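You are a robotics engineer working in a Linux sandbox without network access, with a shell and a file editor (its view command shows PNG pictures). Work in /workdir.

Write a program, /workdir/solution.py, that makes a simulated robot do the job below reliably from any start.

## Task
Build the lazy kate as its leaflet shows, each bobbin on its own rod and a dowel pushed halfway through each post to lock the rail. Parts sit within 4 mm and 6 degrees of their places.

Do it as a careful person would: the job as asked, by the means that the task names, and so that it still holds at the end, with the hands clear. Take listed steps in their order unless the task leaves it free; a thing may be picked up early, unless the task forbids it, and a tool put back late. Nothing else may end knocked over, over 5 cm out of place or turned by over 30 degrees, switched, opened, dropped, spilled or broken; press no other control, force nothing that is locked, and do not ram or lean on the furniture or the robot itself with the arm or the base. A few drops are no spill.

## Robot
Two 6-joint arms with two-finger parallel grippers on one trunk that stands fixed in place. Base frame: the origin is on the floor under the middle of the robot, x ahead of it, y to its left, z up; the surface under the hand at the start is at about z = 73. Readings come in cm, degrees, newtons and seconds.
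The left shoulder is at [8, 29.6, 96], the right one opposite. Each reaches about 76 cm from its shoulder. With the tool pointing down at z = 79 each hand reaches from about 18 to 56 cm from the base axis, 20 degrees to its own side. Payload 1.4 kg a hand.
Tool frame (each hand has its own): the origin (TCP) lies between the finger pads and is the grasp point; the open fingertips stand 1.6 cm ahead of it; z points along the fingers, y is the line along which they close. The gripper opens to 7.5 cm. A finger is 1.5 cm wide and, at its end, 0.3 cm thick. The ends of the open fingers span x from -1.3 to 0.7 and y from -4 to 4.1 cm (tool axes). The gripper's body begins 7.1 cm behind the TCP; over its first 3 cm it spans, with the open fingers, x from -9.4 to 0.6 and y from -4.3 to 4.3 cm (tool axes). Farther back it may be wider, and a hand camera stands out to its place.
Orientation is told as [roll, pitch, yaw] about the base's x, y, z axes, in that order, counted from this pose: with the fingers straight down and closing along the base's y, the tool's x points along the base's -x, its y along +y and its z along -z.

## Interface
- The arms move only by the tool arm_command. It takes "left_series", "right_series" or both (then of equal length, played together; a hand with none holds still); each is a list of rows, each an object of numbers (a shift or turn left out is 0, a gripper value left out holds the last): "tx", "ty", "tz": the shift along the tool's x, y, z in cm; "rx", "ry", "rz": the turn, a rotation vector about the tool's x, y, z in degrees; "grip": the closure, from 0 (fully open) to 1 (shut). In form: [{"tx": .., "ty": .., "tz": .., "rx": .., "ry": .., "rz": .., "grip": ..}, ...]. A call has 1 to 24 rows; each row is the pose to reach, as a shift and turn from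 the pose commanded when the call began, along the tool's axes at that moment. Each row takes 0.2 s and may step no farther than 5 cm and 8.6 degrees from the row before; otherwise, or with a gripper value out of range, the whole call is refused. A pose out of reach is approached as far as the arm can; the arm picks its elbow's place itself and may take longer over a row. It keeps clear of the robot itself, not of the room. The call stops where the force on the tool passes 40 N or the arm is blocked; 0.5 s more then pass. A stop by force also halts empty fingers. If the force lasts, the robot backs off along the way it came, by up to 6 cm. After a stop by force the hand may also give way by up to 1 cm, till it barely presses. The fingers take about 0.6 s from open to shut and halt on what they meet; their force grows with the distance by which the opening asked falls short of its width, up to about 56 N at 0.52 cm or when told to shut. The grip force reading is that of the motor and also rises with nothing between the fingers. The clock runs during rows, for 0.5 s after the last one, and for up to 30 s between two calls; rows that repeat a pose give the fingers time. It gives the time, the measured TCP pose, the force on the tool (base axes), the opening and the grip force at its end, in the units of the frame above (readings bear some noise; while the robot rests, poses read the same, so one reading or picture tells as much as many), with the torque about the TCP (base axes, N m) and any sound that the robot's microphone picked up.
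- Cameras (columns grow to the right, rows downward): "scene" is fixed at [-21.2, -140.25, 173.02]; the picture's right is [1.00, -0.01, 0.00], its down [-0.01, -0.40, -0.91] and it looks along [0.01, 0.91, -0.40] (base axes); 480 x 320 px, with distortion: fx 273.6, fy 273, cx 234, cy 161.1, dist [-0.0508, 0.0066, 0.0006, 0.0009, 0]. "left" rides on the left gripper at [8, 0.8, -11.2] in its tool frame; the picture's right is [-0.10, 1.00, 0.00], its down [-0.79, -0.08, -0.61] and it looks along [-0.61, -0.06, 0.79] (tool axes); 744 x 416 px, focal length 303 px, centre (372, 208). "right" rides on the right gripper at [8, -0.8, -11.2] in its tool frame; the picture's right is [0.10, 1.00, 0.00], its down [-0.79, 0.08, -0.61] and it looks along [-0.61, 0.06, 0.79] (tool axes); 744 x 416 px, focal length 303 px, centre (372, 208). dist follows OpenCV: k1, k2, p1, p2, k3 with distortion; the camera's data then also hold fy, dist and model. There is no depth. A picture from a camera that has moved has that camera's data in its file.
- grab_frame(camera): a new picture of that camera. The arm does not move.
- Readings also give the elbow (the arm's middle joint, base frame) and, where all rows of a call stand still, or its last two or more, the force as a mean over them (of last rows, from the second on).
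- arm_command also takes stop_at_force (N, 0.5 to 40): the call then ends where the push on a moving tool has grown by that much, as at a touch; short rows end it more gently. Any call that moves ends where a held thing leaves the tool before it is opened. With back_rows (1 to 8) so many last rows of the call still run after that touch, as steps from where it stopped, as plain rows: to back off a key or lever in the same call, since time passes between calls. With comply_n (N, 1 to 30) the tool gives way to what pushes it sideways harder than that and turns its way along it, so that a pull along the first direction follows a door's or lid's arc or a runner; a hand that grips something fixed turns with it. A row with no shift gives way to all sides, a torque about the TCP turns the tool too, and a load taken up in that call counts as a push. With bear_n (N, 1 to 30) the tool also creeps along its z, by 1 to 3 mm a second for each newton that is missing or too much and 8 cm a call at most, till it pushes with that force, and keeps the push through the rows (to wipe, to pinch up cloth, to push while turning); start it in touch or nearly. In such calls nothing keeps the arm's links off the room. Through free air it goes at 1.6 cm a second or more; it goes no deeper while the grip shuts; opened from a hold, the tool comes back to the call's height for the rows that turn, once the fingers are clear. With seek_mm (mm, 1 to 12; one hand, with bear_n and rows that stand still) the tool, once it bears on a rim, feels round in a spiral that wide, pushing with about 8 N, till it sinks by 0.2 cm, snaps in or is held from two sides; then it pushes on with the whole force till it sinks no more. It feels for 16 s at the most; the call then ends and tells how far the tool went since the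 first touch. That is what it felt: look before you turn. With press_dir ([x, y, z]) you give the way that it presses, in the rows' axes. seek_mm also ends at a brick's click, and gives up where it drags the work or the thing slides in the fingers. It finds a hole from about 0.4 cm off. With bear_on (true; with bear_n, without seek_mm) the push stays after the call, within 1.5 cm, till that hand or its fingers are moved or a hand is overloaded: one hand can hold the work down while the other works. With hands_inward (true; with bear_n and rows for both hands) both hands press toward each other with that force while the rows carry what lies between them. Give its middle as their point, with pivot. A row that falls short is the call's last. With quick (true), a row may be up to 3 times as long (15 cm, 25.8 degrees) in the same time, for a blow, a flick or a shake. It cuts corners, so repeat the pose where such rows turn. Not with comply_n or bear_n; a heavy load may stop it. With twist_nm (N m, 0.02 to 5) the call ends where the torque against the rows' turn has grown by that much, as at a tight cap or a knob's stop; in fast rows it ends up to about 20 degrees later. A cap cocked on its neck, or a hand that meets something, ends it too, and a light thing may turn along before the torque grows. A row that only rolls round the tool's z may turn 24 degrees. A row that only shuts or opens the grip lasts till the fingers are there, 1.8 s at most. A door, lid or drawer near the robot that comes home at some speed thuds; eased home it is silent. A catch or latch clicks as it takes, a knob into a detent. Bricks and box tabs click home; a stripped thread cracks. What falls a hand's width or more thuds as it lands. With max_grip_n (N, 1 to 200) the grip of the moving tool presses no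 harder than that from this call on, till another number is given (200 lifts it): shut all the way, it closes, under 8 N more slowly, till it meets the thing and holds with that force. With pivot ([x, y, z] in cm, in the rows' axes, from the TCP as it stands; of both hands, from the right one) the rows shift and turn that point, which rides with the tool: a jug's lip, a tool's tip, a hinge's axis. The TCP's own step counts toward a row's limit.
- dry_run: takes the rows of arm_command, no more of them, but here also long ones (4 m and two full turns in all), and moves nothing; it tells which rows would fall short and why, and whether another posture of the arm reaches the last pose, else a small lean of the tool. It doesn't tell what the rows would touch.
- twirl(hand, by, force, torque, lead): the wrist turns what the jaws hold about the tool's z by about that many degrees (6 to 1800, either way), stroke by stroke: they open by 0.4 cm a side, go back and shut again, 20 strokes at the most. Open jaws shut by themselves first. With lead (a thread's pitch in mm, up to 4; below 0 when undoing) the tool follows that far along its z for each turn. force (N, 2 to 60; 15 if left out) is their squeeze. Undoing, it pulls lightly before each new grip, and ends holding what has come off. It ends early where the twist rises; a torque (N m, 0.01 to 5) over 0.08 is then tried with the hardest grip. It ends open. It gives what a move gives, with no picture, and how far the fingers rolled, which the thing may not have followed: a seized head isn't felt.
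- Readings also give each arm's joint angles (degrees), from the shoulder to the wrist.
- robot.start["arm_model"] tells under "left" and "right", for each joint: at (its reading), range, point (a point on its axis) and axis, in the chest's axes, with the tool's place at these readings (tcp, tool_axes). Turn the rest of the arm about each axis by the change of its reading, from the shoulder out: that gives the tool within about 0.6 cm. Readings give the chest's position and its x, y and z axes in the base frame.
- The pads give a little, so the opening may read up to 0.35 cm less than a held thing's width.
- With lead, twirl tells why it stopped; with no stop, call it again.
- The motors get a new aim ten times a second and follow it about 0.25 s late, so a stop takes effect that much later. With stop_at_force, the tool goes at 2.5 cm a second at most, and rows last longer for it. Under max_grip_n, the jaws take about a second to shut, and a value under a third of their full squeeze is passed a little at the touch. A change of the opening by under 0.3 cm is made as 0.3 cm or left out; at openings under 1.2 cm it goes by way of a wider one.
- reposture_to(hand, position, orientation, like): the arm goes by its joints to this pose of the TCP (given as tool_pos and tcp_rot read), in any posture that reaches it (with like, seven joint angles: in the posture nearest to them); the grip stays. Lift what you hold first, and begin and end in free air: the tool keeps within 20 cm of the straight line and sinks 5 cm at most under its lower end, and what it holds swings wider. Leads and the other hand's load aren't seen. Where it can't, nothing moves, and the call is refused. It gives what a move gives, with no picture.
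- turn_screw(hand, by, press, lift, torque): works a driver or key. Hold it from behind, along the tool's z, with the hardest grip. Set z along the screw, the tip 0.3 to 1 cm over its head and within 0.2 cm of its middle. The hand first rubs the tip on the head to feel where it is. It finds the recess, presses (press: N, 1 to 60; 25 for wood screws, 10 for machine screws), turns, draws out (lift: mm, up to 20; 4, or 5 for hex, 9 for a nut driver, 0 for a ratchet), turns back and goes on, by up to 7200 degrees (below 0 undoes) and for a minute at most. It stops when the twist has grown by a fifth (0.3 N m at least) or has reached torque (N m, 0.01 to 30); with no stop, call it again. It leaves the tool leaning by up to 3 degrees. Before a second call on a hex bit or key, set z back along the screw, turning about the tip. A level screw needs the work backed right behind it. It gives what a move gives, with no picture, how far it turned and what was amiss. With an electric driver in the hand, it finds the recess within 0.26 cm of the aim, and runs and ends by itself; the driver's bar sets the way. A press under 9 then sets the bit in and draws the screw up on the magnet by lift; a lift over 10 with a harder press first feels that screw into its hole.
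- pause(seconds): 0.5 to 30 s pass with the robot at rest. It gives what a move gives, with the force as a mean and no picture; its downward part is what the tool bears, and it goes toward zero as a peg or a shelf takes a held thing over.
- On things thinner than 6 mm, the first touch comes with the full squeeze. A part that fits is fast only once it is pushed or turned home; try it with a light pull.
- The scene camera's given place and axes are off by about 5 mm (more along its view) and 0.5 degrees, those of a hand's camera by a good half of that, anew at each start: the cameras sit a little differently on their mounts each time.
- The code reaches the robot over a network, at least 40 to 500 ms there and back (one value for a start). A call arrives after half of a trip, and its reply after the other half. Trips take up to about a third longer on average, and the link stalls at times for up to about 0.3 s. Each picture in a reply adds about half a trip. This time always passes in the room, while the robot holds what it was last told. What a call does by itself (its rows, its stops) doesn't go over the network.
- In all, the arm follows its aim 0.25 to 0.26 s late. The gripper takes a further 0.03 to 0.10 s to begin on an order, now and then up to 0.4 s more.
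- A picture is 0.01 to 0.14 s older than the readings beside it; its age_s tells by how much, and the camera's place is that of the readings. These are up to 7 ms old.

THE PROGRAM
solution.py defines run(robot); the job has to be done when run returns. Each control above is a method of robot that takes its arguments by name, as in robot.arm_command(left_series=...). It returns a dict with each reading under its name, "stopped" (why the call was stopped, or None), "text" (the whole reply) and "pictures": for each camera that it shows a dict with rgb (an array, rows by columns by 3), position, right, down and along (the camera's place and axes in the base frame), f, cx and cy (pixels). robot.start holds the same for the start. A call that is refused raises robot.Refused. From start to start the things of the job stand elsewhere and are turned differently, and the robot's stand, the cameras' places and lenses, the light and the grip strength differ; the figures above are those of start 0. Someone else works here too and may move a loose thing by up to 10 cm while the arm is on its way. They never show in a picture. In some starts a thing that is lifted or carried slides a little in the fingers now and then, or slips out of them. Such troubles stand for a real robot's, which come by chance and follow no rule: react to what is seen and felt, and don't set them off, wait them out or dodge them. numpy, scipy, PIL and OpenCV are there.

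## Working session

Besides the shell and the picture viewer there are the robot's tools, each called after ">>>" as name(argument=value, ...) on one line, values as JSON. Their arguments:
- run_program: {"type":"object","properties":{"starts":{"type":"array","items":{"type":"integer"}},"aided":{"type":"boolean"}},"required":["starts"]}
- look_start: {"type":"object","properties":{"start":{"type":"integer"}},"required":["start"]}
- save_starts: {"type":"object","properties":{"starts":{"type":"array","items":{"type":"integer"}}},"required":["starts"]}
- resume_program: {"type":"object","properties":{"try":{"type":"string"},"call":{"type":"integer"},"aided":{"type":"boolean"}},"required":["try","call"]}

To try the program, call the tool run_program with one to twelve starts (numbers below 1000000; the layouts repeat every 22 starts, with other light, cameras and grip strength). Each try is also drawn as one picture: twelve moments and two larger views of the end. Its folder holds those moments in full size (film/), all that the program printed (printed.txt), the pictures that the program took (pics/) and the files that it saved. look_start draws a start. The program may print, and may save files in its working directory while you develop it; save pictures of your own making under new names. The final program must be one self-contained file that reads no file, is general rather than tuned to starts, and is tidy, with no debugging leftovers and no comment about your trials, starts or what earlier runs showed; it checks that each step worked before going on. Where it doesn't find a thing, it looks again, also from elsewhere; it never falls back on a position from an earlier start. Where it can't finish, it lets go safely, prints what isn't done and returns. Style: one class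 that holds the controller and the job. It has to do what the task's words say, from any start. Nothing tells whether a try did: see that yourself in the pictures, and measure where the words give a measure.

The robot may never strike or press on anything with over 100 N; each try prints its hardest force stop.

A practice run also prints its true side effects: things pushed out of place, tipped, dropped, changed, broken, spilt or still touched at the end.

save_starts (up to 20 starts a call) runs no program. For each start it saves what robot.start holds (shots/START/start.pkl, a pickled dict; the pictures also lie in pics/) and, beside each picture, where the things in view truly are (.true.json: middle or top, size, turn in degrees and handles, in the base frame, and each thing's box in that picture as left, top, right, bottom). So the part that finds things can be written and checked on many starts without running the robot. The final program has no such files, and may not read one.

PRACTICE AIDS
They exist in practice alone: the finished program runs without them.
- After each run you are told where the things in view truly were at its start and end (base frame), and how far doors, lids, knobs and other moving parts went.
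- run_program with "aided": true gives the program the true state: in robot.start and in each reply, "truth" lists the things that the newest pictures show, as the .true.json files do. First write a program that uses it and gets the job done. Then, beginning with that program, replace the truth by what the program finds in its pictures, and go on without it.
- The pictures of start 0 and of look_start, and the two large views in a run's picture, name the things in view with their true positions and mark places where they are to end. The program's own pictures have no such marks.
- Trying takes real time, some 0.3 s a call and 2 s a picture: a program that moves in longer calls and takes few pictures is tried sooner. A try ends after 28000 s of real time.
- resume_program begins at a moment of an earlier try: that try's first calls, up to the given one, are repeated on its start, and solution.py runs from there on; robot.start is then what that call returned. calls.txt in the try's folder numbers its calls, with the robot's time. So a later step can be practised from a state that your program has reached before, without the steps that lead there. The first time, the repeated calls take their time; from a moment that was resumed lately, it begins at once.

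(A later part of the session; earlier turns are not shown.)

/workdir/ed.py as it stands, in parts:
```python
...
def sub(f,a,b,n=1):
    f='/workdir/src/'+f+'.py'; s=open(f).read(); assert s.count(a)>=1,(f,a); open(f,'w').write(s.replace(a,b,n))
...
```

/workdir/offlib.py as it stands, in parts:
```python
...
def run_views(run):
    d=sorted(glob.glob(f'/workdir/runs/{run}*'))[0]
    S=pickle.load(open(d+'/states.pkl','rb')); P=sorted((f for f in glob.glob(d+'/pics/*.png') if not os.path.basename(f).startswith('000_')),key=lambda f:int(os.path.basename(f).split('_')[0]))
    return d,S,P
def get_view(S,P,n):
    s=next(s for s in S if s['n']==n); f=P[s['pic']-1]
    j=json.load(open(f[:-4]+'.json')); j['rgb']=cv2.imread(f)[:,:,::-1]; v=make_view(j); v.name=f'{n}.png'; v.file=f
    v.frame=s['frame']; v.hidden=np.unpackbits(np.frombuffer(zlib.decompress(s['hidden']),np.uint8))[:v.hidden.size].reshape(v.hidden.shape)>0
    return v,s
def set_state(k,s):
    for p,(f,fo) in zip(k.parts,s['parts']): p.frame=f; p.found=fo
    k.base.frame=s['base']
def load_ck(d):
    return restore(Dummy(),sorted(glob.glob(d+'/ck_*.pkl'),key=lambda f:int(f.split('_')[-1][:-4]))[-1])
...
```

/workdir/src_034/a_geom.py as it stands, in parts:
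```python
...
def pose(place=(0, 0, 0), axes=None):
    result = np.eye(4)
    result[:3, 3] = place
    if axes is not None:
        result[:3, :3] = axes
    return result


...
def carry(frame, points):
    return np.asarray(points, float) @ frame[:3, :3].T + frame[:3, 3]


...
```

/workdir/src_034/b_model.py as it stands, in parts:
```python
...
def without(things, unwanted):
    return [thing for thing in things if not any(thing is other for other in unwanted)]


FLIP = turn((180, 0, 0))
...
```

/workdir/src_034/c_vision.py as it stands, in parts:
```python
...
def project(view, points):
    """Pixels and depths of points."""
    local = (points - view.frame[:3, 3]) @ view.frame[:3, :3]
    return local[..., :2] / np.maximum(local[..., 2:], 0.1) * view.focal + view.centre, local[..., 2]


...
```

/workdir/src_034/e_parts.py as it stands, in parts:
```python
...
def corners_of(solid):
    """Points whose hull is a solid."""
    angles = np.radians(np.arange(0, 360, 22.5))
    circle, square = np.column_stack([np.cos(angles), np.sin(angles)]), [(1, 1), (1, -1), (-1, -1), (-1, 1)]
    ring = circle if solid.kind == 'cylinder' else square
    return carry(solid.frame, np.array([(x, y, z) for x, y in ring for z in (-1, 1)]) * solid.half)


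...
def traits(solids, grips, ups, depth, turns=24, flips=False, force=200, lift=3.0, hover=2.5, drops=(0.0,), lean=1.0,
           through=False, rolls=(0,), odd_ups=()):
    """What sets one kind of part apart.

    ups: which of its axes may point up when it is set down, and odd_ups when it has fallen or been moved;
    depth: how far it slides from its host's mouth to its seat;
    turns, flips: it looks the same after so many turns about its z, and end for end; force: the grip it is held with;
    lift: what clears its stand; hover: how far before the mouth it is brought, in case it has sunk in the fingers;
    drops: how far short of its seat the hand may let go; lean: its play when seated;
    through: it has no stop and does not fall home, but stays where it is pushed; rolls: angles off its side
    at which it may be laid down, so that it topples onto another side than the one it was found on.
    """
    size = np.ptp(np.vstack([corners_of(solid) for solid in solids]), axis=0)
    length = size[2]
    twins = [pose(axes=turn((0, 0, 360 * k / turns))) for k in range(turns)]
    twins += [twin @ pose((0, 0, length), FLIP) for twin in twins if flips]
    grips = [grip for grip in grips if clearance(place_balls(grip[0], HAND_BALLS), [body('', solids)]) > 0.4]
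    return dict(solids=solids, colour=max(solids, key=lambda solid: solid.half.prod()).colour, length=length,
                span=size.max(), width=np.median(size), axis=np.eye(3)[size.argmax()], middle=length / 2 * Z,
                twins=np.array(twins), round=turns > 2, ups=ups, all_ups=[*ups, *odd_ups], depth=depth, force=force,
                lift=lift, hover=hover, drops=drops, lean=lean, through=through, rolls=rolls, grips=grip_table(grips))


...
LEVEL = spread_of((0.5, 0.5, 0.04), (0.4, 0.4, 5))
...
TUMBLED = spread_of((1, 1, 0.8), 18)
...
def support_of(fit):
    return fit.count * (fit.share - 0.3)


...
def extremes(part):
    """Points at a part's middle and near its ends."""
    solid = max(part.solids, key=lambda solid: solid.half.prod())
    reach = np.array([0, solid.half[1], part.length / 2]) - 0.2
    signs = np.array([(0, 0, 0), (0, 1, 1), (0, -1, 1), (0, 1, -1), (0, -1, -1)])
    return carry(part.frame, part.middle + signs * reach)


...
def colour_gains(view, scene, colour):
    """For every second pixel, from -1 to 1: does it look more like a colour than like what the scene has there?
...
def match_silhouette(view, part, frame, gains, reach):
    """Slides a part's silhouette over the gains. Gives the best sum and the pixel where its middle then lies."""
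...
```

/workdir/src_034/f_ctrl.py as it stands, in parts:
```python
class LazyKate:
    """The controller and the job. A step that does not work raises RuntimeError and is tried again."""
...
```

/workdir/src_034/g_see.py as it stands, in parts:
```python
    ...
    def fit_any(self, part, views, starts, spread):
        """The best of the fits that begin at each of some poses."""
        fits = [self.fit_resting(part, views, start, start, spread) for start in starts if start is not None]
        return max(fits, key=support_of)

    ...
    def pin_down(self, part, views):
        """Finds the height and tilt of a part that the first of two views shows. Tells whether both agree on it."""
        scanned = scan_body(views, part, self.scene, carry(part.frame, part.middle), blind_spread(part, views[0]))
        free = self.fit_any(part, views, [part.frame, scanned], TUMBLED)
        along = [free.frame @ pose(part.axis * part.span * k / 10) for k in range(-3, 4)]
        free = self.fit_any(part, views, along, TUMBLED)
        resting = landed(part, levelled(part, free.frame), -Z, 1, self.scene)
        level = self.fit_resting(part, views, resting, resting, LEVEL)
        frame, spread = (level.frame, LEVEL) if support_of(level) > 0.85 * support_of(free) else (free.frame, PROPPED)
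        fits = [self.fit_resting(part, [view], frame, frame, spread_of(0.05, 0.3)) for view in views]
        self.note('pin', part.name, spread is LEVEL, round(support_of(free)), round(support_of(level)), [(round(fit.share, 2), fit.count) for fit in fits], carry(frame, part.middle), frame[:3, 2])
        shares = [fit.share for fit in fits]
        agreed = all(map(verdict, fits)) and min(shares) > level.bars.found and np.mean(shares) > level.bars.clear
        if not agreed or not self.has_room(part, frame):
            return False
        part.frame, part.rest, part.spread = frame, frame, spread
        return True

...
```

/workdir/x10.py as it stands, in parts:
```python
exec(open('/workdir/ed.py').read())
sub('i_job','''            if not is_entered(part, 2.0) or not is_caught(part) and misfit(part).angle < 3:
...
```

View /workdir/v/m.png

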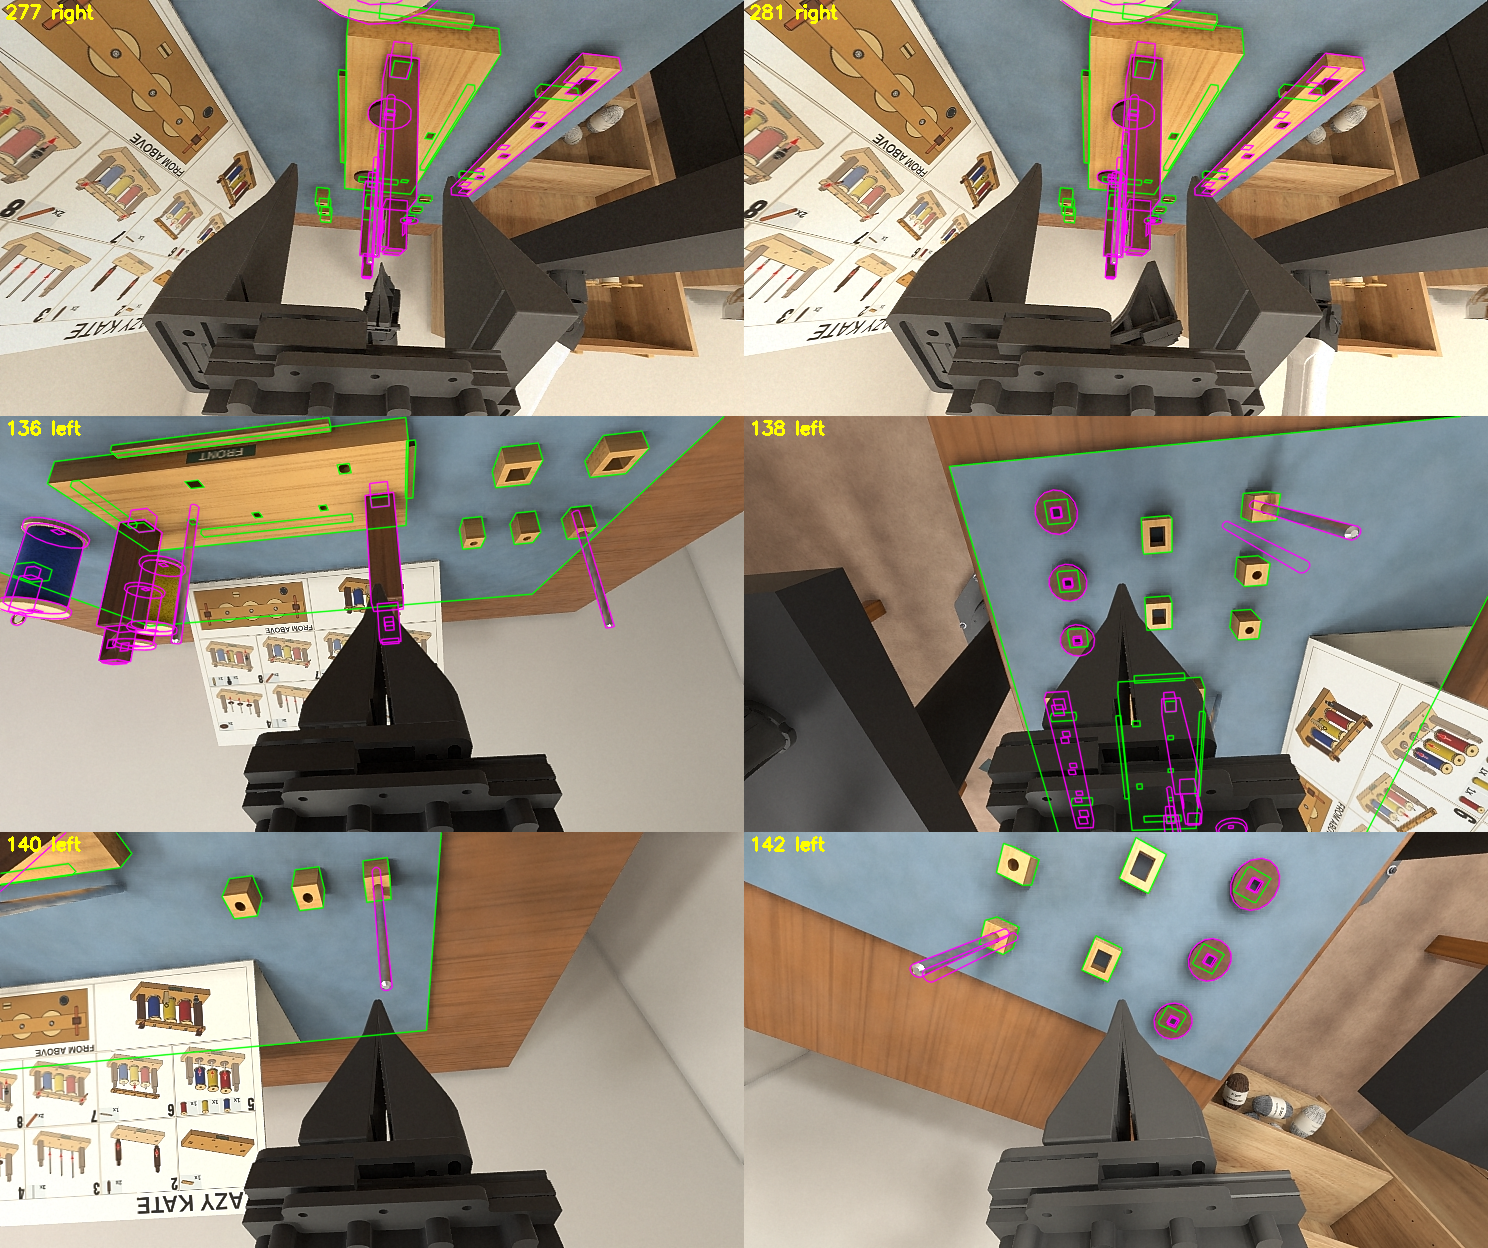

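```bash
cd /workdir && sed -n 369,715p runs/037_start110/notes.txt | grep -v "route\|anchor\| t=" | awk '{ if ($2=="detect") { s=($4=="tilted")?$7:$6; if (s+0>0) print } else print }' | cut -c1-170 | head -90; grep -n "BARS" -B1 -A6 src/c_vision.py | head -60
```

```text
[134] TROUBLE the rod slipped in the left hand
[134] AGAIN rod 
[136] detect rod  0.61 75 23.0 True True [ 7.43 35.2   7.56] [-0.11  0.28 -8.67]
[138] pin rod False 55 -45 [(0.78, 58), (0.7, 66)] [10.03 37.    8.32] [ 0. -0.  1.]
[138] detect rod  0.65 63 18.5 True False [ 9.39 37.2   7.52] [0.78 2.29 5.54]
[140] detect rod  0.78 80 36.8 True True [ 9.19 36.99  7.51] [ 0.02  0.77 -4.91]
[142] pin rod False 60 -69 [(0.85, 81), (0.53, 66)] [10.01 37.    8.37] [ 0. -0.  1.]
[142] detect rod  0.65 60 20.4 True False [ 9.97 36.97  7.52] [-0.2   0.34  0.03]
[142] detect rod  0.67 6 0.7 True True [ 2.65 21.06  0.39] [-0.02 -0.01  2.89]
[142] detect rod  0.87 31 9.8 True True [28.69 61.94 -0.51] [-0.    0.09  0.12]
[142] detect rod  0.85 33 8.4 True True [28.67 61.91 -0.49] [-0.01 -0.98 -0.97]
[142] detect rod  0.87 31 9.7 True True [28.74 61.96 -0.53] [-0.01 -0.19  2.8 ]
[142] detect rod  0.84 25 7.1 True True [32.01 61.97 -0.55] [-0.   -0.08 -3.07]
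[142] detect rod tilted 0.88 32 3.9 True True [28.27 61.68 -0.26] [ 0.05 -3.15 -3.26]
[143] pin rod True 18 16 [(0.84, 32), (0.0, 0)] [28.82 61.96 -0.53] [-1.  0. -0.]
[143] detect rod  1.0 1 0.1 False True [29.1  61.72 -0.51] [ 0.01  0.2  -3.22]
[145] detect rod  0.76 17 3.6 True True [15.38  7.36  0.39] [ 0.03  0.04 -3.32]
[145] detect rod  0.82 17 4.6 True True [14.99  7.61  0.4 ] [ 0.03  0.05 -0.31]
[145] detect rod  0.76 17 3.6 True True [15.23  7.45  0.4 ] [ 0.04  0.05 -3.28]
[145] detect rod  0.64 33 1.1 True True [29.   20.8   0.41] [-0.   -1.17  3.05]
[145] detect rod  0.76 17 3.6 True True [15.39  7.35  0.39] [ 0.01  0.02 -0.35]
[145] detect rod  0.68 31 1.5 True True [28.69 20.82  0.46] [ 0.01 -1.61  0.24]
[147] pin rod False -3 -9 [(0.77, 13), (0.0, 41)] [17.45  5.96  0.49] [ 0.84 -0.55 -0.03]
[147] detect rod  0.78 32 7.0 True False [6.39 0.19 0.33] [-0.24  0.04 -8.9 ]
[147] detect rod  0.83 29 7.2 True False [6.39 0.12 0.31] [-0.58  0.09 -6.24]
[147] detect rod  0.74 53 9.3 True True [ 7.28 -5.02  0.43] [-0.34  0.02 -0.83]
[147] detect rod  0.73 48 7.6 True True [ 7.19 -6.6   0.41] [-0.68  0.05  1.99]
[147] detect rod  0.85 34 7.6 True True [  6.89 -12.08   0.33] [-1.81  0.15  4.71]
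[149] pin rod False 33 8 [(0.61, 36), (0.56, 75)] [ 6.35 -4.63  2.54] [-0.01 -0.99 -0.11]
[149] detect rod  0.6 30 0.2 True True [ 5.12 28.41  0.43] [0.84 0.18 3.51]
[151] pin rod False 4 -22 [(0.8, 20), (0.07, 30)] [ 3.54 36.5   0.52] [-0.15 -0.69  0.7 ]
[153] detect rod  0.57 35 0.5 True True [3.47 5.42 2.78] [-0.12  0.07  3.24]
[153] detect rod  0.61 36 2.0 True True [3.59 5.67 2.79] [-0.1   0.04  6.37]
[155] pin rod False 0 0 [(0.0, 0), (0.0, 0)] [ 3.74 -4.73 -7.38] [-0.55 -0.58  0.6 ]
[157] detect rod  0.69 26 3.0 True True [ 28.04 -20.79   0.35] [-0.   -0.49 -0.07]
[157] detect rod  0.62 24 1.8 True True [ 30.16 -20.8    0.38] [ 0.   -0.02 -3.03]
[157] detect rod  0.71 24 3.4 True True [10.49 21.4   0.37] [ 0.24 -0.07  2.96]
[157] detect rod  0.62 21 0.4 True True [12.55 28.27  0.42] [ 0.68 -0.18  0.26]
[157] detect rod tilted 0.81 32 1.9 True True [ 9.36 19.37  1.66] [ 4.59 -1.37  4.92]
[159] pin rod False 0 0 [(0.0, 0), (0.0, 0)] [14.47 29.43 -3.55] [-0.38 -0.87  0.31]
[159] detect rod  0.77 35 7.7 True True [14.66  5.9   0.39] [ 0.02  0.02 -1.89]
[159] detect rod  0.79 33 7.4 True True [13.62  6.92  0.36] [-0.19 -0.2  -2.41]
[159] detect rod  0.78 36 8.0 True True [14.63  5.92  0.38] [-0.11 -0.11  0.96]
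[159] detect rod  0.78 36 8.0 True True [14.24  6.29  0.38] [-0.11 -0.11  0.78]
[159] detect rod  0.84 32 9.4 True True [13.18  7.31  0.38] [-0.01 -0.01  1.16]
[159] detect rod  0.61 38 0.4 True True [29.02 20.81  0.44] [ 0.01 -1.15  0.72]
[159] detect rod tilted 0.84 32 2.9 True True [13.    7.19  1.2 ] [-4.3  -4.76 -4.59]
[159] detect rod tilted 0.91 33 5.2 True True [13.19  7.21  0.65] [-1.03 -1.17 -3.17]
[159] detect rod tilted 0.77 35 0.8 True True [13.52  6.72  1.12] [-0.44 -0.41  0.45]
[161] pin rod False 4 -1 [(0.82, 33), (0.04, 69)] [13.94  6.68  0.22] [ 0.7  -0.71  0.01]
[163] detect rod  0.83 12 2.7 False True [ 27.35 -17.5    0.39] [-0.48 -0.12 11.35]
[163] detect rod  1.0 7 2.6 False True [ 26.71 -18.1    0.37] [ 0.28 -0.22  8.5 ]
[163] detect rod  0.91 11 3.2 False True [ 27.12 -17.74   0.39] [-0.52 -0.11 11.29]
[163] detect rod  1.0 12 4.3 False True [ 26.38 -18.5    0.35] [ 0.12 -0.71 14.3 ]
[163] detect rod tilted 1.0 18 3.6 False True [ 25.66 -19.3    1.5 ] [ 7.09 -6.27 11.27]
[163] detect rod tilted 1.0 21 4.5 False True [ 25.58 -19.38   1.33] [ 2.48 -8.1   7.96]
[163] detect rod tilted 0.91 23 3.1 False True [ 25.37 -19.62   1.56] [ 7.26 -6.28 11.29]
[169] detect rod  0.9 30 10.3 True True [ 9.9  21.79  0.38] [-0.12  0.02  3.33]
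[169] detect rod  0.83 30 8.3 True True [ 9.91 21.8   0.39] [-0.12  0.03  3.39]
[169] detect rod  0.9 30 10.3 True True [ 9.93 21.87  0.37] [ 0.1  -0.02  3.34]
[169] detect rod  0.87 30 9.4 True True [ 9.91 21.81  0.39] [-0.09  0.02  0.46]
[169] detect rod  0.88 32 10.0 True True [ 9.95 21.99  0.35] [ 0.25 -0.05  0.64]
[169] detect rod  0.65 48 3.6 True True [ 8.52 19.24  2.76] [-0.65  0.17  0.3 ]
[169] detect rod  0.8 35 8.7 True True [ 9.77 21.07  0.38] [ 0.01 -0.    0.73]
[169] detect rod tilted 0.81 37 2.5 True True [ 8.75 19.49  1.98] [-4.01  1.74  1.22]
[169] detect rod tilted 0.76 38 0.8 True True [ 8.75 19.52  1.93] [-0.94  1.21  3.2 ]
[170] pin rod False -3 -4 [(0.94, 31), (0.0, 76)] [10.06 22.02  0.28] [-0.21 -0.98 -0.02]
[172] detect rod  0.62 8 0.5 True True [24.91 15.72  0.4 ] [ 0.04 -0.05 -0.96]
[174] detect rod  0.88 34 10.1 True True [13.15 -0.6   0.36] [0.77 0.31 1.12]
[174] detect rod  0.88 34 10.0 True True [13.13 -0.6   0.35] [ 0.79  0.32 -1.91]
[174] detect rod  0.85 34 9.1 True True [13.15 -0.59  0.37] [0.71 0.29 1.15]
[174] detect rod tilted 0.88 33 4.2 True True [12.93 -0.27  0.5 ] [1.05 0.4  1.2 ]
[176] pin rod False -4 -9 [(0.91, 34), (0.0, 85)] [13.13 -0.59  0.35] [ 0.37 -0.93 -0.02]
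[176] detect rod  0.8 25 3.8 False True [ 8.38 -1.13  0.1 ] [  1.24   1.05 -19.91]
[176] detect rod  0.59 41 1.0 True True [14.95 18.79  0.37] [ 0.23 -0.24  2.5 ]
[176] detect rod  0.62 40 2.8 True True [14.55 18.41  0.38] [ 0.08 -0.08  5.35]
[176] detect rod  1.0 10 4.2 True True [19.25 -9.87  0.45] [-0.19 -0.02  2.31]
[178] pin rod False 4 -4 [(0.76, 41), (0.02, 55)] [ 9.36 14.11  1.78] [-0.6  -0.74 -0.3 ]
[178] detect rod  0.76 49 10.0 True True [13.3   1.37  0.32] [ 0.04  0.02 -0.86]
[178] detect rod  0.78 49 10.8 True True [13.29  1.39  0.34] [-0.16 -0.08 -0.93]
[178] detect rod  0.74 46 8.6 True True [13.89  0.1   0.38] [-0.03 -0.01  2.11]
[178] detect rod  0.72 46 7.5 True True [13.88  0.12  0.4 ] [0.13 0.06 2.14]
[180] pin rod False 9 -4 [(0.97, 33), (0.0, 37)] [10.5   7.85 -0.58] [ 0.32 -0.9   0.29]
[180] detect rod  0.71 31 4.7 True True [13.85 17.15  0.42] [-0.12  0.14  3.11]
[180] detect rod  0.7 33 4.6 True True [14.42 17.63  0.38] [ 0.11 -0.11  6.04]
[180] detect rod  0.76 17 3.4 True True [18.8  -9.9   0.44] [-0.15 -0.02  1.88]
[180] detect rod  0.69 32 4.2 True True [18.76 -8.13  0.42] [-0.12 -0.01  2.27]
[180] PLAN rod left 2.9 grip [ 1.32  0.   10.48] toolz [ 0.25  0.23 -0.94] drop 0.0 stop None
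[184] sight rod False 0.1 106 [  0.27   0.89   0.02  -0.14   0.23 -11.08]
[186] detect rod  0.57 42 0.3 True True [ 8.   -4.08  0.34] [ 0.39 -0.   -0.19]
11-# Steel mirrors what is near it, so less of its outline is seen.
12:PLAIN_BARS = SimpleNamespace(even=0.5, there=0.52, found=0.6, clear=0.7)
13:BARS = {'steel': SimpleNamespace(even=0.2, there=0.35, found=0.3, clear=0.45),
14-        'silver': SimpleNamespace(even=0.3, there=0.42, found=0.55, clear=0.62)}
15-
16-
17-def as_seen(solid, frame, eye):
18-    """A solid as it looks in a body's pose. Of a rod that lies, only the band that mirrors the ceiling stands out."""
19-    if solid.colour != 'steel' or abs(frame[2, 2]) > 0.7:
--
309-    scene = without(scene, [thing]) + [moved]
310:    bars = BARS.get(as_seen(thing.solids[0], frame, Z).colour, PLAIN_BARS)
311-    result = SimpleNamespace(share=0.0, count=0, spread=spread, frame=frame, bars=bars)
312-    for width in (7, 4.5, 3, 2, 2):
313-        sightings = [(view, outline(view, [moved], scene, 3.0)) for view in views]
314-        sightings = [(view, edges) for view, edges in sightings if len(edges.points) > 3]
315-        if not sightings:
316-            break
```

```bash
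cd /workdir && cat t60.py | head -40; cat ed.py; cat off.py; sed -n 1,60p dbg.py
```

```text
exec(open('/workdir/offlib.py').read())
import collections
def stops_for(k,part,gap):
    balls, things = shape_balls(part.solids), without(k.scene, [part])
    raised = [body('', BOARD[1:])] + without(things, [k.board, k.table])
    level = [frame for up in part.ups for frame in resting_poses(part, up, 15)]
    stops = np.array([shifted(frame, (x, y, 0)) for x, y, frame in product(range(-15,17,2), range(-39, 40, 3), level)])
    return stops[clearance(place_balls(stops, balls), raised) > gap]
for s,i,z,tilt,swing in ((104,0,10.5,60,0),(104,0,10.5,30,0),(104,1,10.5,40,0),(100,4,8.5,30,-10),(100,2,8.5,40,0)):
    k=layout(s); p=k.parts[i]
    for q in k.parts[:i]: q.frame=q.rest=q.seat; q.found=True; q.loose=False; settle(q)
    a=k.left; grip=pose((0,0,z),tool_axes(tilt,0)); put(a,aim_for(p,p.depth+p.hover)@grip)
    a.part,a.grip,a.width=p,grip,p.grips.widths[0]; a.gap=a.width-.1; set_hold(a,a.tool@pose(axes=turn((0,-swing,0)))@inverse(grip),.1,2)
    for gap in (2.0,1.0):
      st=stops_for(k,p,gap); st=st[st[:,1,3]>-25]; st=k.random.permutation(st)[:400]
      print(s,p.name,tilt,'gap',gap,len(st))
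      for leeway,pitch in ((0.3,0),(0.3,15),(0.3,30),(0.3,45)):
        (arm,grips),=k.choices(p,leeway)
        ok=[]
        for rest in st:
            stop=twisted(rest,np.r_[0,0,0,pitch*unit(cross(rest[:3,2],Z))],rest[:3,3]); stop=shifted(stop,.2*Z)
            if np.isfinite(k.rate_grips(arm,p,grips,stop,[3*Z],LEAVING_PLAY)).any(): ok.append(tuple(np.round(carry(rest,p.middle)[:2]).astype(int).tolist())+(int(np.degrees(np.arctan2(rest[1,2],rest[0,2]))),))
        print('  ',leeway,pitch,'ok',len(ok),ok[:7])
import re
def sub(f,a,b,n=1):
    f='/workdir/src/'+f+'.py'; s=open(f).read(); assert s.count(a)>=1,(f,a); open(f,'w').write(s.replace(a,b,n))
def redef(f,name,new):
    """replace a whole function or method"""
    f='/workdir/src/'+f+'.py'; s=open(f).read()
    m=re.search(r'^( *)def '+name+r'\(.*?\n(?=\n*(?:\1[^ \n]|[^ \n]|\Z))',s,re.S|re.M); assert m,name
    open(f,'w').write(s[:m.start()]+new.strip('\n')+'\n'+s[m.end():] if new else s[:m.start()]+s[m.end():].lstrip('\n'))
import glob,sys,pickle,time,os,types
os.chdir('/tmp')
for _f in sorted(glob.glob('/workdir/src/[a-y]_*.py')): pass
exec(compile(''.join(open(f).read() for f in sorted(glob.glob('/workdir/src/[a-y]_*.py'))),'src','exec'))
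exec(open('/workdir/dbg.py').read())
os.chdir('/workdir')
class Dummy: start={}; n=0
LazyKate.note=lambda s,*a:print(*a)
import pickle, time, traceback, os, zlib
np.set_printoptions(precision=2, suppress=True, linewidth=250, legacy='1.25')
class Rec:
    def __init__(s, robot): s.r=robot; s.start=robot.start; s.Refused=robot.Refused; s.n=0; s.truth=robot.start.get('truth'); s.pics=0; s.states=[]; s.t=0
    def __getattr__(s, name):
        f=getattr(s.r,name)
        def g(**kw):
            rep=f(**kw); s.n+=1; s.t=rep.get('time',s.t)
            if name=='grab_frame': s.pics+=1
            if rep.get('truth'): s.truth=rep['truth']
            return rep
        return g
OUT=open('notes.txt','w')
def _fmt(a):
    if isinstance(a,dict): return ' '.join(f'{k}={v:.2f}' for k,v in a.items())
    return a
def _note(self,*a): print(f'[{self.robot.n}]',*map(_fmt,a),file=OUT,flush=True)
def _trace(self,arm,rows,options,r):
    s=arm.side
    extra=[l for l in r['text'].split('\n') if l.strip() and not any(l.startswith(k) for k in ('time','left_','right_','chest','truth','  ','left joints','right joints'))]
    self.note(f"t={r['time']} {s} n={len(rows)} {({a:b for a,b in options.items() if a!='press_dir'} or '')} tool={arm.tool[:3,3]} F={r[s+'_wrist_force']} gap={arm.gap}",*(['STOP',r['stopped']] if r['stopped'] else []), ' | '.join(extra)[:400])
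def _truth(self,part):
    T=self.robot.truth
    if not T: return ''
    T=T['things'] if isinstance(T,dict) else T
    c=inverse(self.left.foot)[:3,3]; K=np.array([41.5 if c[0]<44 else 46.5,round((c[1]-3)/5)*5+3,73.9])
    key={'base':'kate base','rod':'steel','post':'post','rail':'top rail','peg':'tension peg'}.get(part.name,part.name.split()[0]+(' plying' if 'bobbin' in part.name else ''))
    m=carry(part.frame,part.middle); L=[(np.array(t['centre'])-K,t['tilt']) for t in T if key in t['name'] and not (part.name=='rail' and 0)]
    if not L: return 'est %s'%m
    p,tl=min(L,key=lambda e:np.linalg.norm(e[0]-m)); return f'est {m} true {p} tilt {tl}'
def _save(self,part):
    r=self.robot; self.robot=None; name=f'ck_{r.n}.pkl'
    pickle.dump(dict(vars(self)),open(name,'wb')); self.robot=r; return f'{name} t={r.t} cpu={time.process_time():.0f}'
_look=LazyKate.look
def _look2(self,arm):
    v=_look(self,arm); r=self.robot
    if hasattr(r,'states'): r.states.append(dict(n=r.n,pic=r.pics,side=arm.side,frame=v.frame,hidden=zlib.compress(np.packbits(v.hidden).tobytes()),parts=[(p.frame,p.found) for p in self.parts],base=self.base.frame,tool=arm.tool,gap=arm.gap,truth=r.truth))
    return v
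LazyKate.note=_note; LazyKate.trace=_trace; LazyKate.truth=_truth; LazyKate.save=_save; LazyKate.look=_look2
def restore(robot,path):
    k=LazyKate.__new__(LazyKate); vars(k).update(pickle.load(open(path,'rb'))); k.robot=robot
    k.table.solids=TABLE; k.board.solids=BOARD; k.base.solids=BASE; k.leaflet.solids=LEAFLET
    k.base.doubt=IN_FENCE; k.base.lean=0.0
    for a in k.arms: a.barred=getattr(a,'barred',[])
    fresh=[p for s in list_steps(k.base) for p in s]
    for p,f in zip(k.parts,fresh): vars(p).update(KINDS[p.name]); p.seat=f.seat; [setattr(p,a,b) for a,b in vars(f).items() if not hasattr(p,a)]
    return k
def main(robot): LazyKate(robot).build()
def run(robot):
    rec=Rec(robot); t0=time.time(); c0=time.process_time()
    try: main(rec)
    except Exception: traceback.print_exc(file=OUT); print(traceback.format_exc()[-900:])
    pickle.dump(rec.states,open('states.pkl','wb'))
    print('calls',rec.n,'real',round(time.time()-t0),'cpu',round(time.process_time()-c0))
```

```bash
cd /workdir && cp -r src src_037 && cat > t61.py <<'EOF'
# replays every pin_down of some runs
exec(open('/workdir/offlib.py').read())
import re
LazyKate.note=lambda s,*a:None
for run in sys.argv[1:]:
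    d,S,P=run_views(run); k=load_ck(d); idx={s['n']:i for i,s in enumerate(S)}
    for l in open(d+'/notes.txt'):
        m=re.match(r'\[(\d+)\] pin (\w+(?: bobbin)?) (.*)',l)
        if not m or m[2] not in os.environ.get('ONLY',m[2]).split(','): continue
        i=idx[int(m[1])]; s=S[i]; set_state(k,s)
        c=[j for j,p in enumerate(k.parts) if p.name==m[2] and (not np.allclose(S[i-1]['parts'][j][0],s['parts'][j][0]) or S[i-1]['parts'][j][1]!=s['parts'][j][1])]
        if not c: continue
        p=k.parts[c[0]]; views=[]
        for t in (S[i-1],s):
            v,_=get_view(S,P,t['n']); v.arm=k.left if t['side']=='left' else k.right; views.append(v)
        t0=time.time(); r=k.pin_down(p,views)
        print(run,m[1],p.name,r,p.spread is LEVEL,carry(p.frame,p.middle),p.frame[:3,2],'%.1fs'%(time.time()-t0),'| was',m[3][:100],flush=True)
EOF
ONLY="guide,post,peg" python t61.py 037_start105 037_start106 037_start107 037_start108 037_start110 037_start111 037_start112 037_start114 037_start115 037_start116 > lg/pin_old.txt 2>&1; cut -c1-230 lg/pin_old.txt
```

```text
bash: lg/pin_old.txt: Not a directory
cut: lg/pin_old.txt: Not a directory
```

```bash
cd /workdir && mkdir -p logs && ONLY="guide,post,peg" python t61.py 037_start105 037_start106 037_start107 037_start108 037_start110 037_start111 037_start112 037_start114 037_start115 037_start116 > logs/pin_old.txt 2>&1; cut -c1-230 logs/pin_old.txt
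```

```text
037_start105 952 guide True True [  2.83 -24.73   0.7 ] [-0.96  0.3  -0.  ] 0.3s | was True 43 43 [(0.96, 23), (0.93, 44)] [  2.83 -24.73   0.7 ] [-0.96  0.3  -0.  ]
037_start106 988 guide True True [-13.07  -3.85   0.71] [-1.    0.07 -0.  ] 0.3s | was True 52 52 [(0.97, 33), (0.9, 50)] [-13.07  -3.85   0.71] [-1.    0.07 -0.  ]
037_start106 1004 guide False True [-12.   -12.4    0.67] [-0.58 -0.82  0.02] 0.3s | was False 42 35 [(0.91, 33), (0.54, 50)] [-12.   -12.5    0.69] [-0.6  -0.8   0.01]
037_start106 1007 guide True False [-11.95 -12.56   0.78] [-0.6  -0.8   0.01] 0.3s | was False 64 47 [(0.92, 48), (0.96, 48)] [-11.96 -12.58   0.78] [-0.6  -0.8   0.01]
037_start107 730 guide True False [-9.5  -2.98  0.91] [ 0.99 -0.1   0.07] 0.4s | was False 41 -15 [(0.76, 33), (0.87, 46)] [-9.52 -2.98  0.9 ] [ 0.99 -0.09  0.08]
037_start108 843 peg True True [  9.33 -31.5    0.88] [ 0.71 -0.67  0.2 ] 0.3s | was True 40 40 [(0.89, 28), (1.0, 32)] [  9.33 -31.5    0.87] [ 0.71 -0.67  0.2 ]
037_start108 914 guide True False [ -4.91 -20.11   0.72] [-0.78 -0.62  0.02] 0.4s | was False 43 27 [(0.92, 26), (0.87, 46)] [ -4.91 -20.11   0.72] [-0.78 -0.62  0.01]
037_start108 921 guide True True [ -4.78 -19.99   0.8 ] [-0.78 -0.62  0.  ] 0.3s | was False 44 36 [(0.96, 25), (0.93, 43)] [ -4.86 -20.03   0.69] [-0.78 -0.62  0.01]
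037_start108 927 guide True False [ -4.96 -20.1    0.7 ] [-0.79 -0.62  0.  ] 0.4s | was False 44 33 [(0.89, 28), (0.93, 43)] [ -4.96 -20.1    0.7 ] [-0.79 -0.62  0.  ]
037_start108 936 guide True True [ -4.95 -20.08   0.69] [-0.79 -0.61 -0.  ] 0.3s | was True 47 47 [(0.97, 32), (0.9, 42)] [ -4.95 -20.08   0.69] [-0.79 -0.62 -0.  ]
037_start110 1133 guide True False [ -8.36 -12.1    1.74] [0.91 0.18 0.36] 0.4s | was False 44 7 [(0.88, 33), (0.83, 47)] [ -8.36 -12.1    1.74] [0.91 0.18 0.36]
037_start111 688 guide True True [-13.27  -4.16   0.74] [-1.    0.06  0.  ] 0.4s | was True 46 51 [(0.94, 35), (0.9, 49)] [-13.28  -4.16   0.74] [-1.    0.06 -0.  ]
037_start112 40 post False False [4.67 4.54 3.62] [ 0.09 -1.   -0.02] 0.6s | was True 59 59 [(0.7, 97), (0.46, 125)] [4.5  4.53 3.72] [ 0.07 -1.    0.  ]
037_start112 49 post True True [4.4  4.63 3.77] [ 0.07 -1.   -0.  ] 0.6s | was True 133 133 [(0.92, 72), (0.91, 144)] [4.4  4.63 3.77] [ 0.07 -1.   -0.  ]
037_start112 800 guide True True [ 10.68 -37.16   5.93] [-0.  0.  1.] 0.4s | was True 37 38 [(0.9, 29), (0.86, 37)] [ 10.68 -37.16   5.92] [0. 0. 1.]
037_start114 664 guide True True [  0.96 -21.89   0.68] [-1.    0.06  0.  ] 0.3s | was True 40 42 [(1.0, 32), (0.88, 33)] [  0.96 -21.89   0.68] [-1.    0.06  0.  ]
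037_start114 688 guide True True [  2.97 -29.31   0.66] [-0.15 -0.99  0.  ] 0.3s | was True 48 47 [(1.0, 19), (0.98, 50)] [  2.97 -29.31   0.66] [-0.15 -0.99  0.  ]
037_start115 125 post True False [ -8.51 -12.14   2.88] [-0.69  0.68 -0.24] 0.6s | was False 75 -23 [(0.91, 43), (0.68, 131)] [ -8.51 -12.14   2.88] [-0.69  0.68 -0.24]
037_start115 136 post True False [ -8.29 -12.38   2.96] [-0.69  0.68 -0.24] 0.6s | was False 83 -24 [(0.79, 47), (0.72, 138)] [ -8.29 -12.38   2.96] [-0.69  0.68 -0.24]
037_start115 146 post True False [ -8.37 -12.39   2.92] [-0.69  0.68 -0.23] 0.5s | was False 109 15 [(0.9, 48), (0.92, 132)] [ -8.37 -12.39   2.92] [-0.69  0.68 -0.23]
037_start115 803 guide True False [ 10.13 -37.02   4.53] [ 0.   -0.03  1.  ] 0.3s | was False 27 23 [(0.92, 26), (0.69, 26)] [ 10.13 -37.02   4.53] [ 0.   -0.03  1.  ]
037_start115 810 guide True False [ 10.1  -37.05   4.47] [-0.  0.  1.] 0.3s | was False 34 24 [(0.96, 26), (0.92, 26)] [ 10.09 -37.05   4.54] [ 0. -0.  1.]
037_start116 41 post True False [11.86 -3.31  1.4 ] [ 0.17 -0.98 -0.  ] 0.5s | was False 86 23 [(0.87, 39), (0.76, 135)] [11.86 -3.31  1.4 ] [ 0.17 -0.98 -0.  ]
037_start116 52 post True False [11.92 -3.3   1.35] [ 0.18 -0.98 -0.  ] 0.6s | was False 108 76 [(0.78, 78), (0.82, 143)] [11.92 -3.3   1.35] [ 0.18 -0.98 -0.  ]
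037_start116 62 post True False [11.91 -3.32  1.35] [ 0.18 -0.98 -0.01] 0.5s | was False 110 73 [(0.72, 80), (0.82, 142)] [11.91 -3.32  1.35] [ 0.18 -0.98 -0.01]
037_start116 70 post True True [11.89 -3.35  1.38] [ 0.17 -0.99  0.  ] 0.7s | was True 105 101 [(0.84, 130), (0.77, 74)] [11.89 -3.35  1.38] [ 0.17 -0.99  0.  ]
037_start116 1249 guide True True [-10.85 -12.33   0.89] [-0.99  0.17  0.  ] 0.4s | was True 51 51 [(1.0, 33), (0.93, 44)] [-10.85 -12.33   0.89] [-0.99  0.17  0.  ]
```

```bash
cd /workdir && python - <<'EOF'
exec(open('/workdir/ed.py').read())
sub('g_see','''        along = [free.frame @ pose(part.axis * part.span * k / 10) for k in range(-3, 4)]
        free = self.fit_any(part, views, along, TUMBLED)
''','''        along = [frame @ pose(part.axis * part.span * k / 10)
                 for frame in (free.frame, free.frame @ part.reversal) for k in range(-3, 4)]
        free = self.fit_any(part, views, along, TUMBLED)
''')
sub('e_parts','''    size = np.ptp(np.vstack([corners_of(solid) for solid in solids]), axis=0)
    length = size[2]
''','''    size = np.ptp(np.vstack([corners_of(solid) for solid in solids]), axis=0)
    length, bulk = size[2], max(solids, key=lambda solid: solid.half.prod())
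''')
sub('e_parts','''    return dict(solids=solids, colour=max(solids, key=lambda solid: solid.half.prod()).colour, length=length,
                span=size.max(), width=np.median(size), axis=np.eye(3)[size.argmax()], middle=length / 2 * Z,
''','''    return dict(solids=solids, bulk=bulk, colour=bulk.colour, reversal=pose(2 * bulk.frame[:3, 3], FLIP), length=length,
                span=size.max(), width=np.median(size), axis=np.eye(3)[size.argmax()], middle=length / 2 * Z,
''')
sub('e_parts','''    solid = max(part.solids, key=lambda solid: solid.half.prod())
    reach = np.array([0, solid.half[1], part.length / 2]) - 0.2
''','''    reach = np.array([0, part.bulk.half[1], part.length / 2]) - 0.2
''')
EOF
ONLY="guide,post,peg" python t61.py 037_start105 037_start106 037_start107 037_start108 037_start110 037_start111 037_start112 037_start114 037_start115 037_start116 > logs/pin_new.txt 2>&1; cut -c1-100 logs/pin_new.txt | sed 's/|.*//'
```

```text
037_start105 952 guide True True [  2.83 -24.73   0.7 ] [-0.96  0.3  -0.  ] 0.6s 
037_start106 988 guide True True [-13.07  -3.85   0.71] [-1.    0.07 -0.  ] 0.6s 
037_start106 1004 guide False True [-12.   -12.4    0.67] [-0.58 -0.82  0.02] 0.7s 
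037_start106 1007 guide True False [-11.95 -12.56   0.78] [-0.6  -0.8   0.01] 0.6s 
037_start107 730 guide True False [-9.88 -2.94  0.88] [-0.99  0.1  -0.07] 0.7s 
037_start108 843 peg True True [  9.33 -31.5    0.88] [ 0.71 -0.67  0.2 ] 0.6s 
037_start108 914 guide True False [ -4.91 -20.11   0.72] [-0.78 -0.62  0.02] 0.7s 
037_start108 921 guide True True [ -4.78 -19.99   0.8 ] [-0.78 -0.62  0.  ] 0.7s 
037_start108 927 guide True False [ -4.63 -19.84   0.69] [ 0.79  0.62 -0.  ] 0.7s 
037_start108 936 guide True True [ -4.68 -19.87   0.69] [0.79 0.62 0.  ] 0.6s 
037_start110 1133 guide True False [ -8.71 -12.16   1.58] [-0.91 -0.18 -0.37] 0.8s 
037_start111 688 guide True True [-13.27  -4.16   0.74] [-1.    0.06  0.  ] 0.8s 
037_start112 40 post False False [4.67 4.54 3.62] [ 0.09 -1.   -0.02] 1.2s 
037_start112 49 post True True [4.4  4.63 3.77] [ 0.07 -1.   -0.  ] 1.2s 
037_start112 800 guide True True [ 10.68 -37.16   5.93] [-0.  0.  1.] 0.7s 
037_start114 664 guide True True [  0.96 -21.89   0.68] [-1.    0.06  0.  ] 0.6s 
037_start114 688 guide True True [  2.97 -29.31   0.66] [-0.15 -0.99  0.  ] 0.7s 
037_start115 125 post True False [ -8.51 -12.14   2.88] [-0.69  0.68 -0.24] 1.1s 
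037_start115 136 post True False [ -8.29 -12.38   2.96] [-0.69  0.68 -0.24] 1.1s 
037_start115 146 post True False [ -8.37 -12.39   2.92] [-0.69  0.68 -0.23] 1.0s 
037_start115 803 guide False False [ 10.67 -36.86   4.16] [ 0.01 -0.    1.  ] 0.6s 
037_start115 810 guide True False [ 10.09 -37.05   4.14] [ 0. -0. -1.] 0.6s 
037_start116 41 post True False [11.86 -3.31  1.4 ] [ 0.17 -0.98 -0.  ] 1.0s 
037_start116 52 post True False [11.92 -3.3   1.35] [ 0.18 -0.98 -0.  ] 1.1s 
037_start116 62 post True False [11.91 -3.32  1.35] [ 0.18 -0.98 -0.01] 1.0s 
037_start116 70 post True True [11.89 -3.35  1.38] [ 0.17 -0.99  0.  ] 1.1s 
037_start116 1249 guide True True [-10.85 -12.33   0.89] [-0.99  0.17  0.  ] 0.6s 
```

```bash
cd /workdir && cat > t62.py <<'EOF'
# crops of the guide with both directions' supports
exec(open('/workdir/offlib.py').read())
import re
LazyKate.note=lambda s,*a:None
rows=[]
for run,n in (('037_start107',730),('037_start110',1133),('037_start108',927),('037_start108',936),('037_start115',810),('037_start105',952),('037_start106',1007),('037_start114',688)):
    d,S,P=run_views(run); k=load_ck(d); idx={s['n']:i for i,s in enumerate(S)}
    i=idx[n]; s=S[i]; set_state(k,s); p=k.parts[15]; views=[]
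    for t in (S[i-1],s):
        v,_=get_view(S,P,t['n']); v.arm=k.left if t['side']=='left' else k.right; views.append(v)
    k.pin_down(p,views); ims=[]; out=[]
    for fr in (p.frame,p.frame@p.reversal):
        f=k.fit_any(p,views,[fr@pose(p.axis*p.span*j/10) for j in range(-3,4)],TUMBLED); sil=[]
        for v in views:
            g,_=colour_gains(v,without(k.scene,[p]),p.colour); sil.append(round(match_silhouette(v,p,f.frame,g,1)[0]))
            c=project(v,carry(p.frame,p.middle))[0].astype(int); im=cv2.imread(v.file); im=cv2.copyMakeBorder(im,80,80,80,80,0)[c[1]+20:c[1]+140,c[0]+20:c[0]+140]; sc=3; im=cv2.resize(im,None,fx=sc,fy=sc,interpolation=cv2.INTER_CUBIC)
            for so in p.solids:
                px,_=project(v,carry(f.frame,corners_of(so))); h=cv2.convexHull((((px-(c-60)+.5)*sc-.5)*8).astype(np.int32)); cv2.polylines(im,[h],True,(255,0,255),1,cv2.LINE_AA,3)
            ims.append(im)
        out.append((round(support_of(f),1),round(f.share,2),f.count,sil))
    print(run,n,out); rows.append(np.hstack(ims))
cv2.imwrite('/workdir/v/m.png',np.vstack(rows[:5]))
EOF
python t62.py
```

```text
037_start107 730 [(45.6, 0.88, 78, [168, 312]), (41.3, 0.82, 79, [175, 301])]
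037_start110 1133 [(50.2, 0.88, 86, [171, 331]), (44.0, 0.85, 80, [161, 308])]
037_start108 927 [(47.2, 0.85, 86, [138, 365]), (43.7, 0.92, 71, [146, 365])]
037_start108 936 [(50.2, 0.88, 86, [150, 345]), (47.2, 0.92, 76, [139, 350])]
037_start115 810 [(34.9, 0.82, 67, [105, 179]), (34.4, 0.96, 52, [92, 148])]
037_start105 952 [(42.9, 0.94, 67, [128, 366]), (37.5, 0.8, 75, [150, 345])]
037_start106 1007 [(62.5, 0.96, 95, [380, 350]), (52.3, 0.83, 99, [342, 307])]
037_start114 688 [(48.3, 1.0, 69, [79, 363]), (35.4, 0.79, 72, [91, 303])]
```

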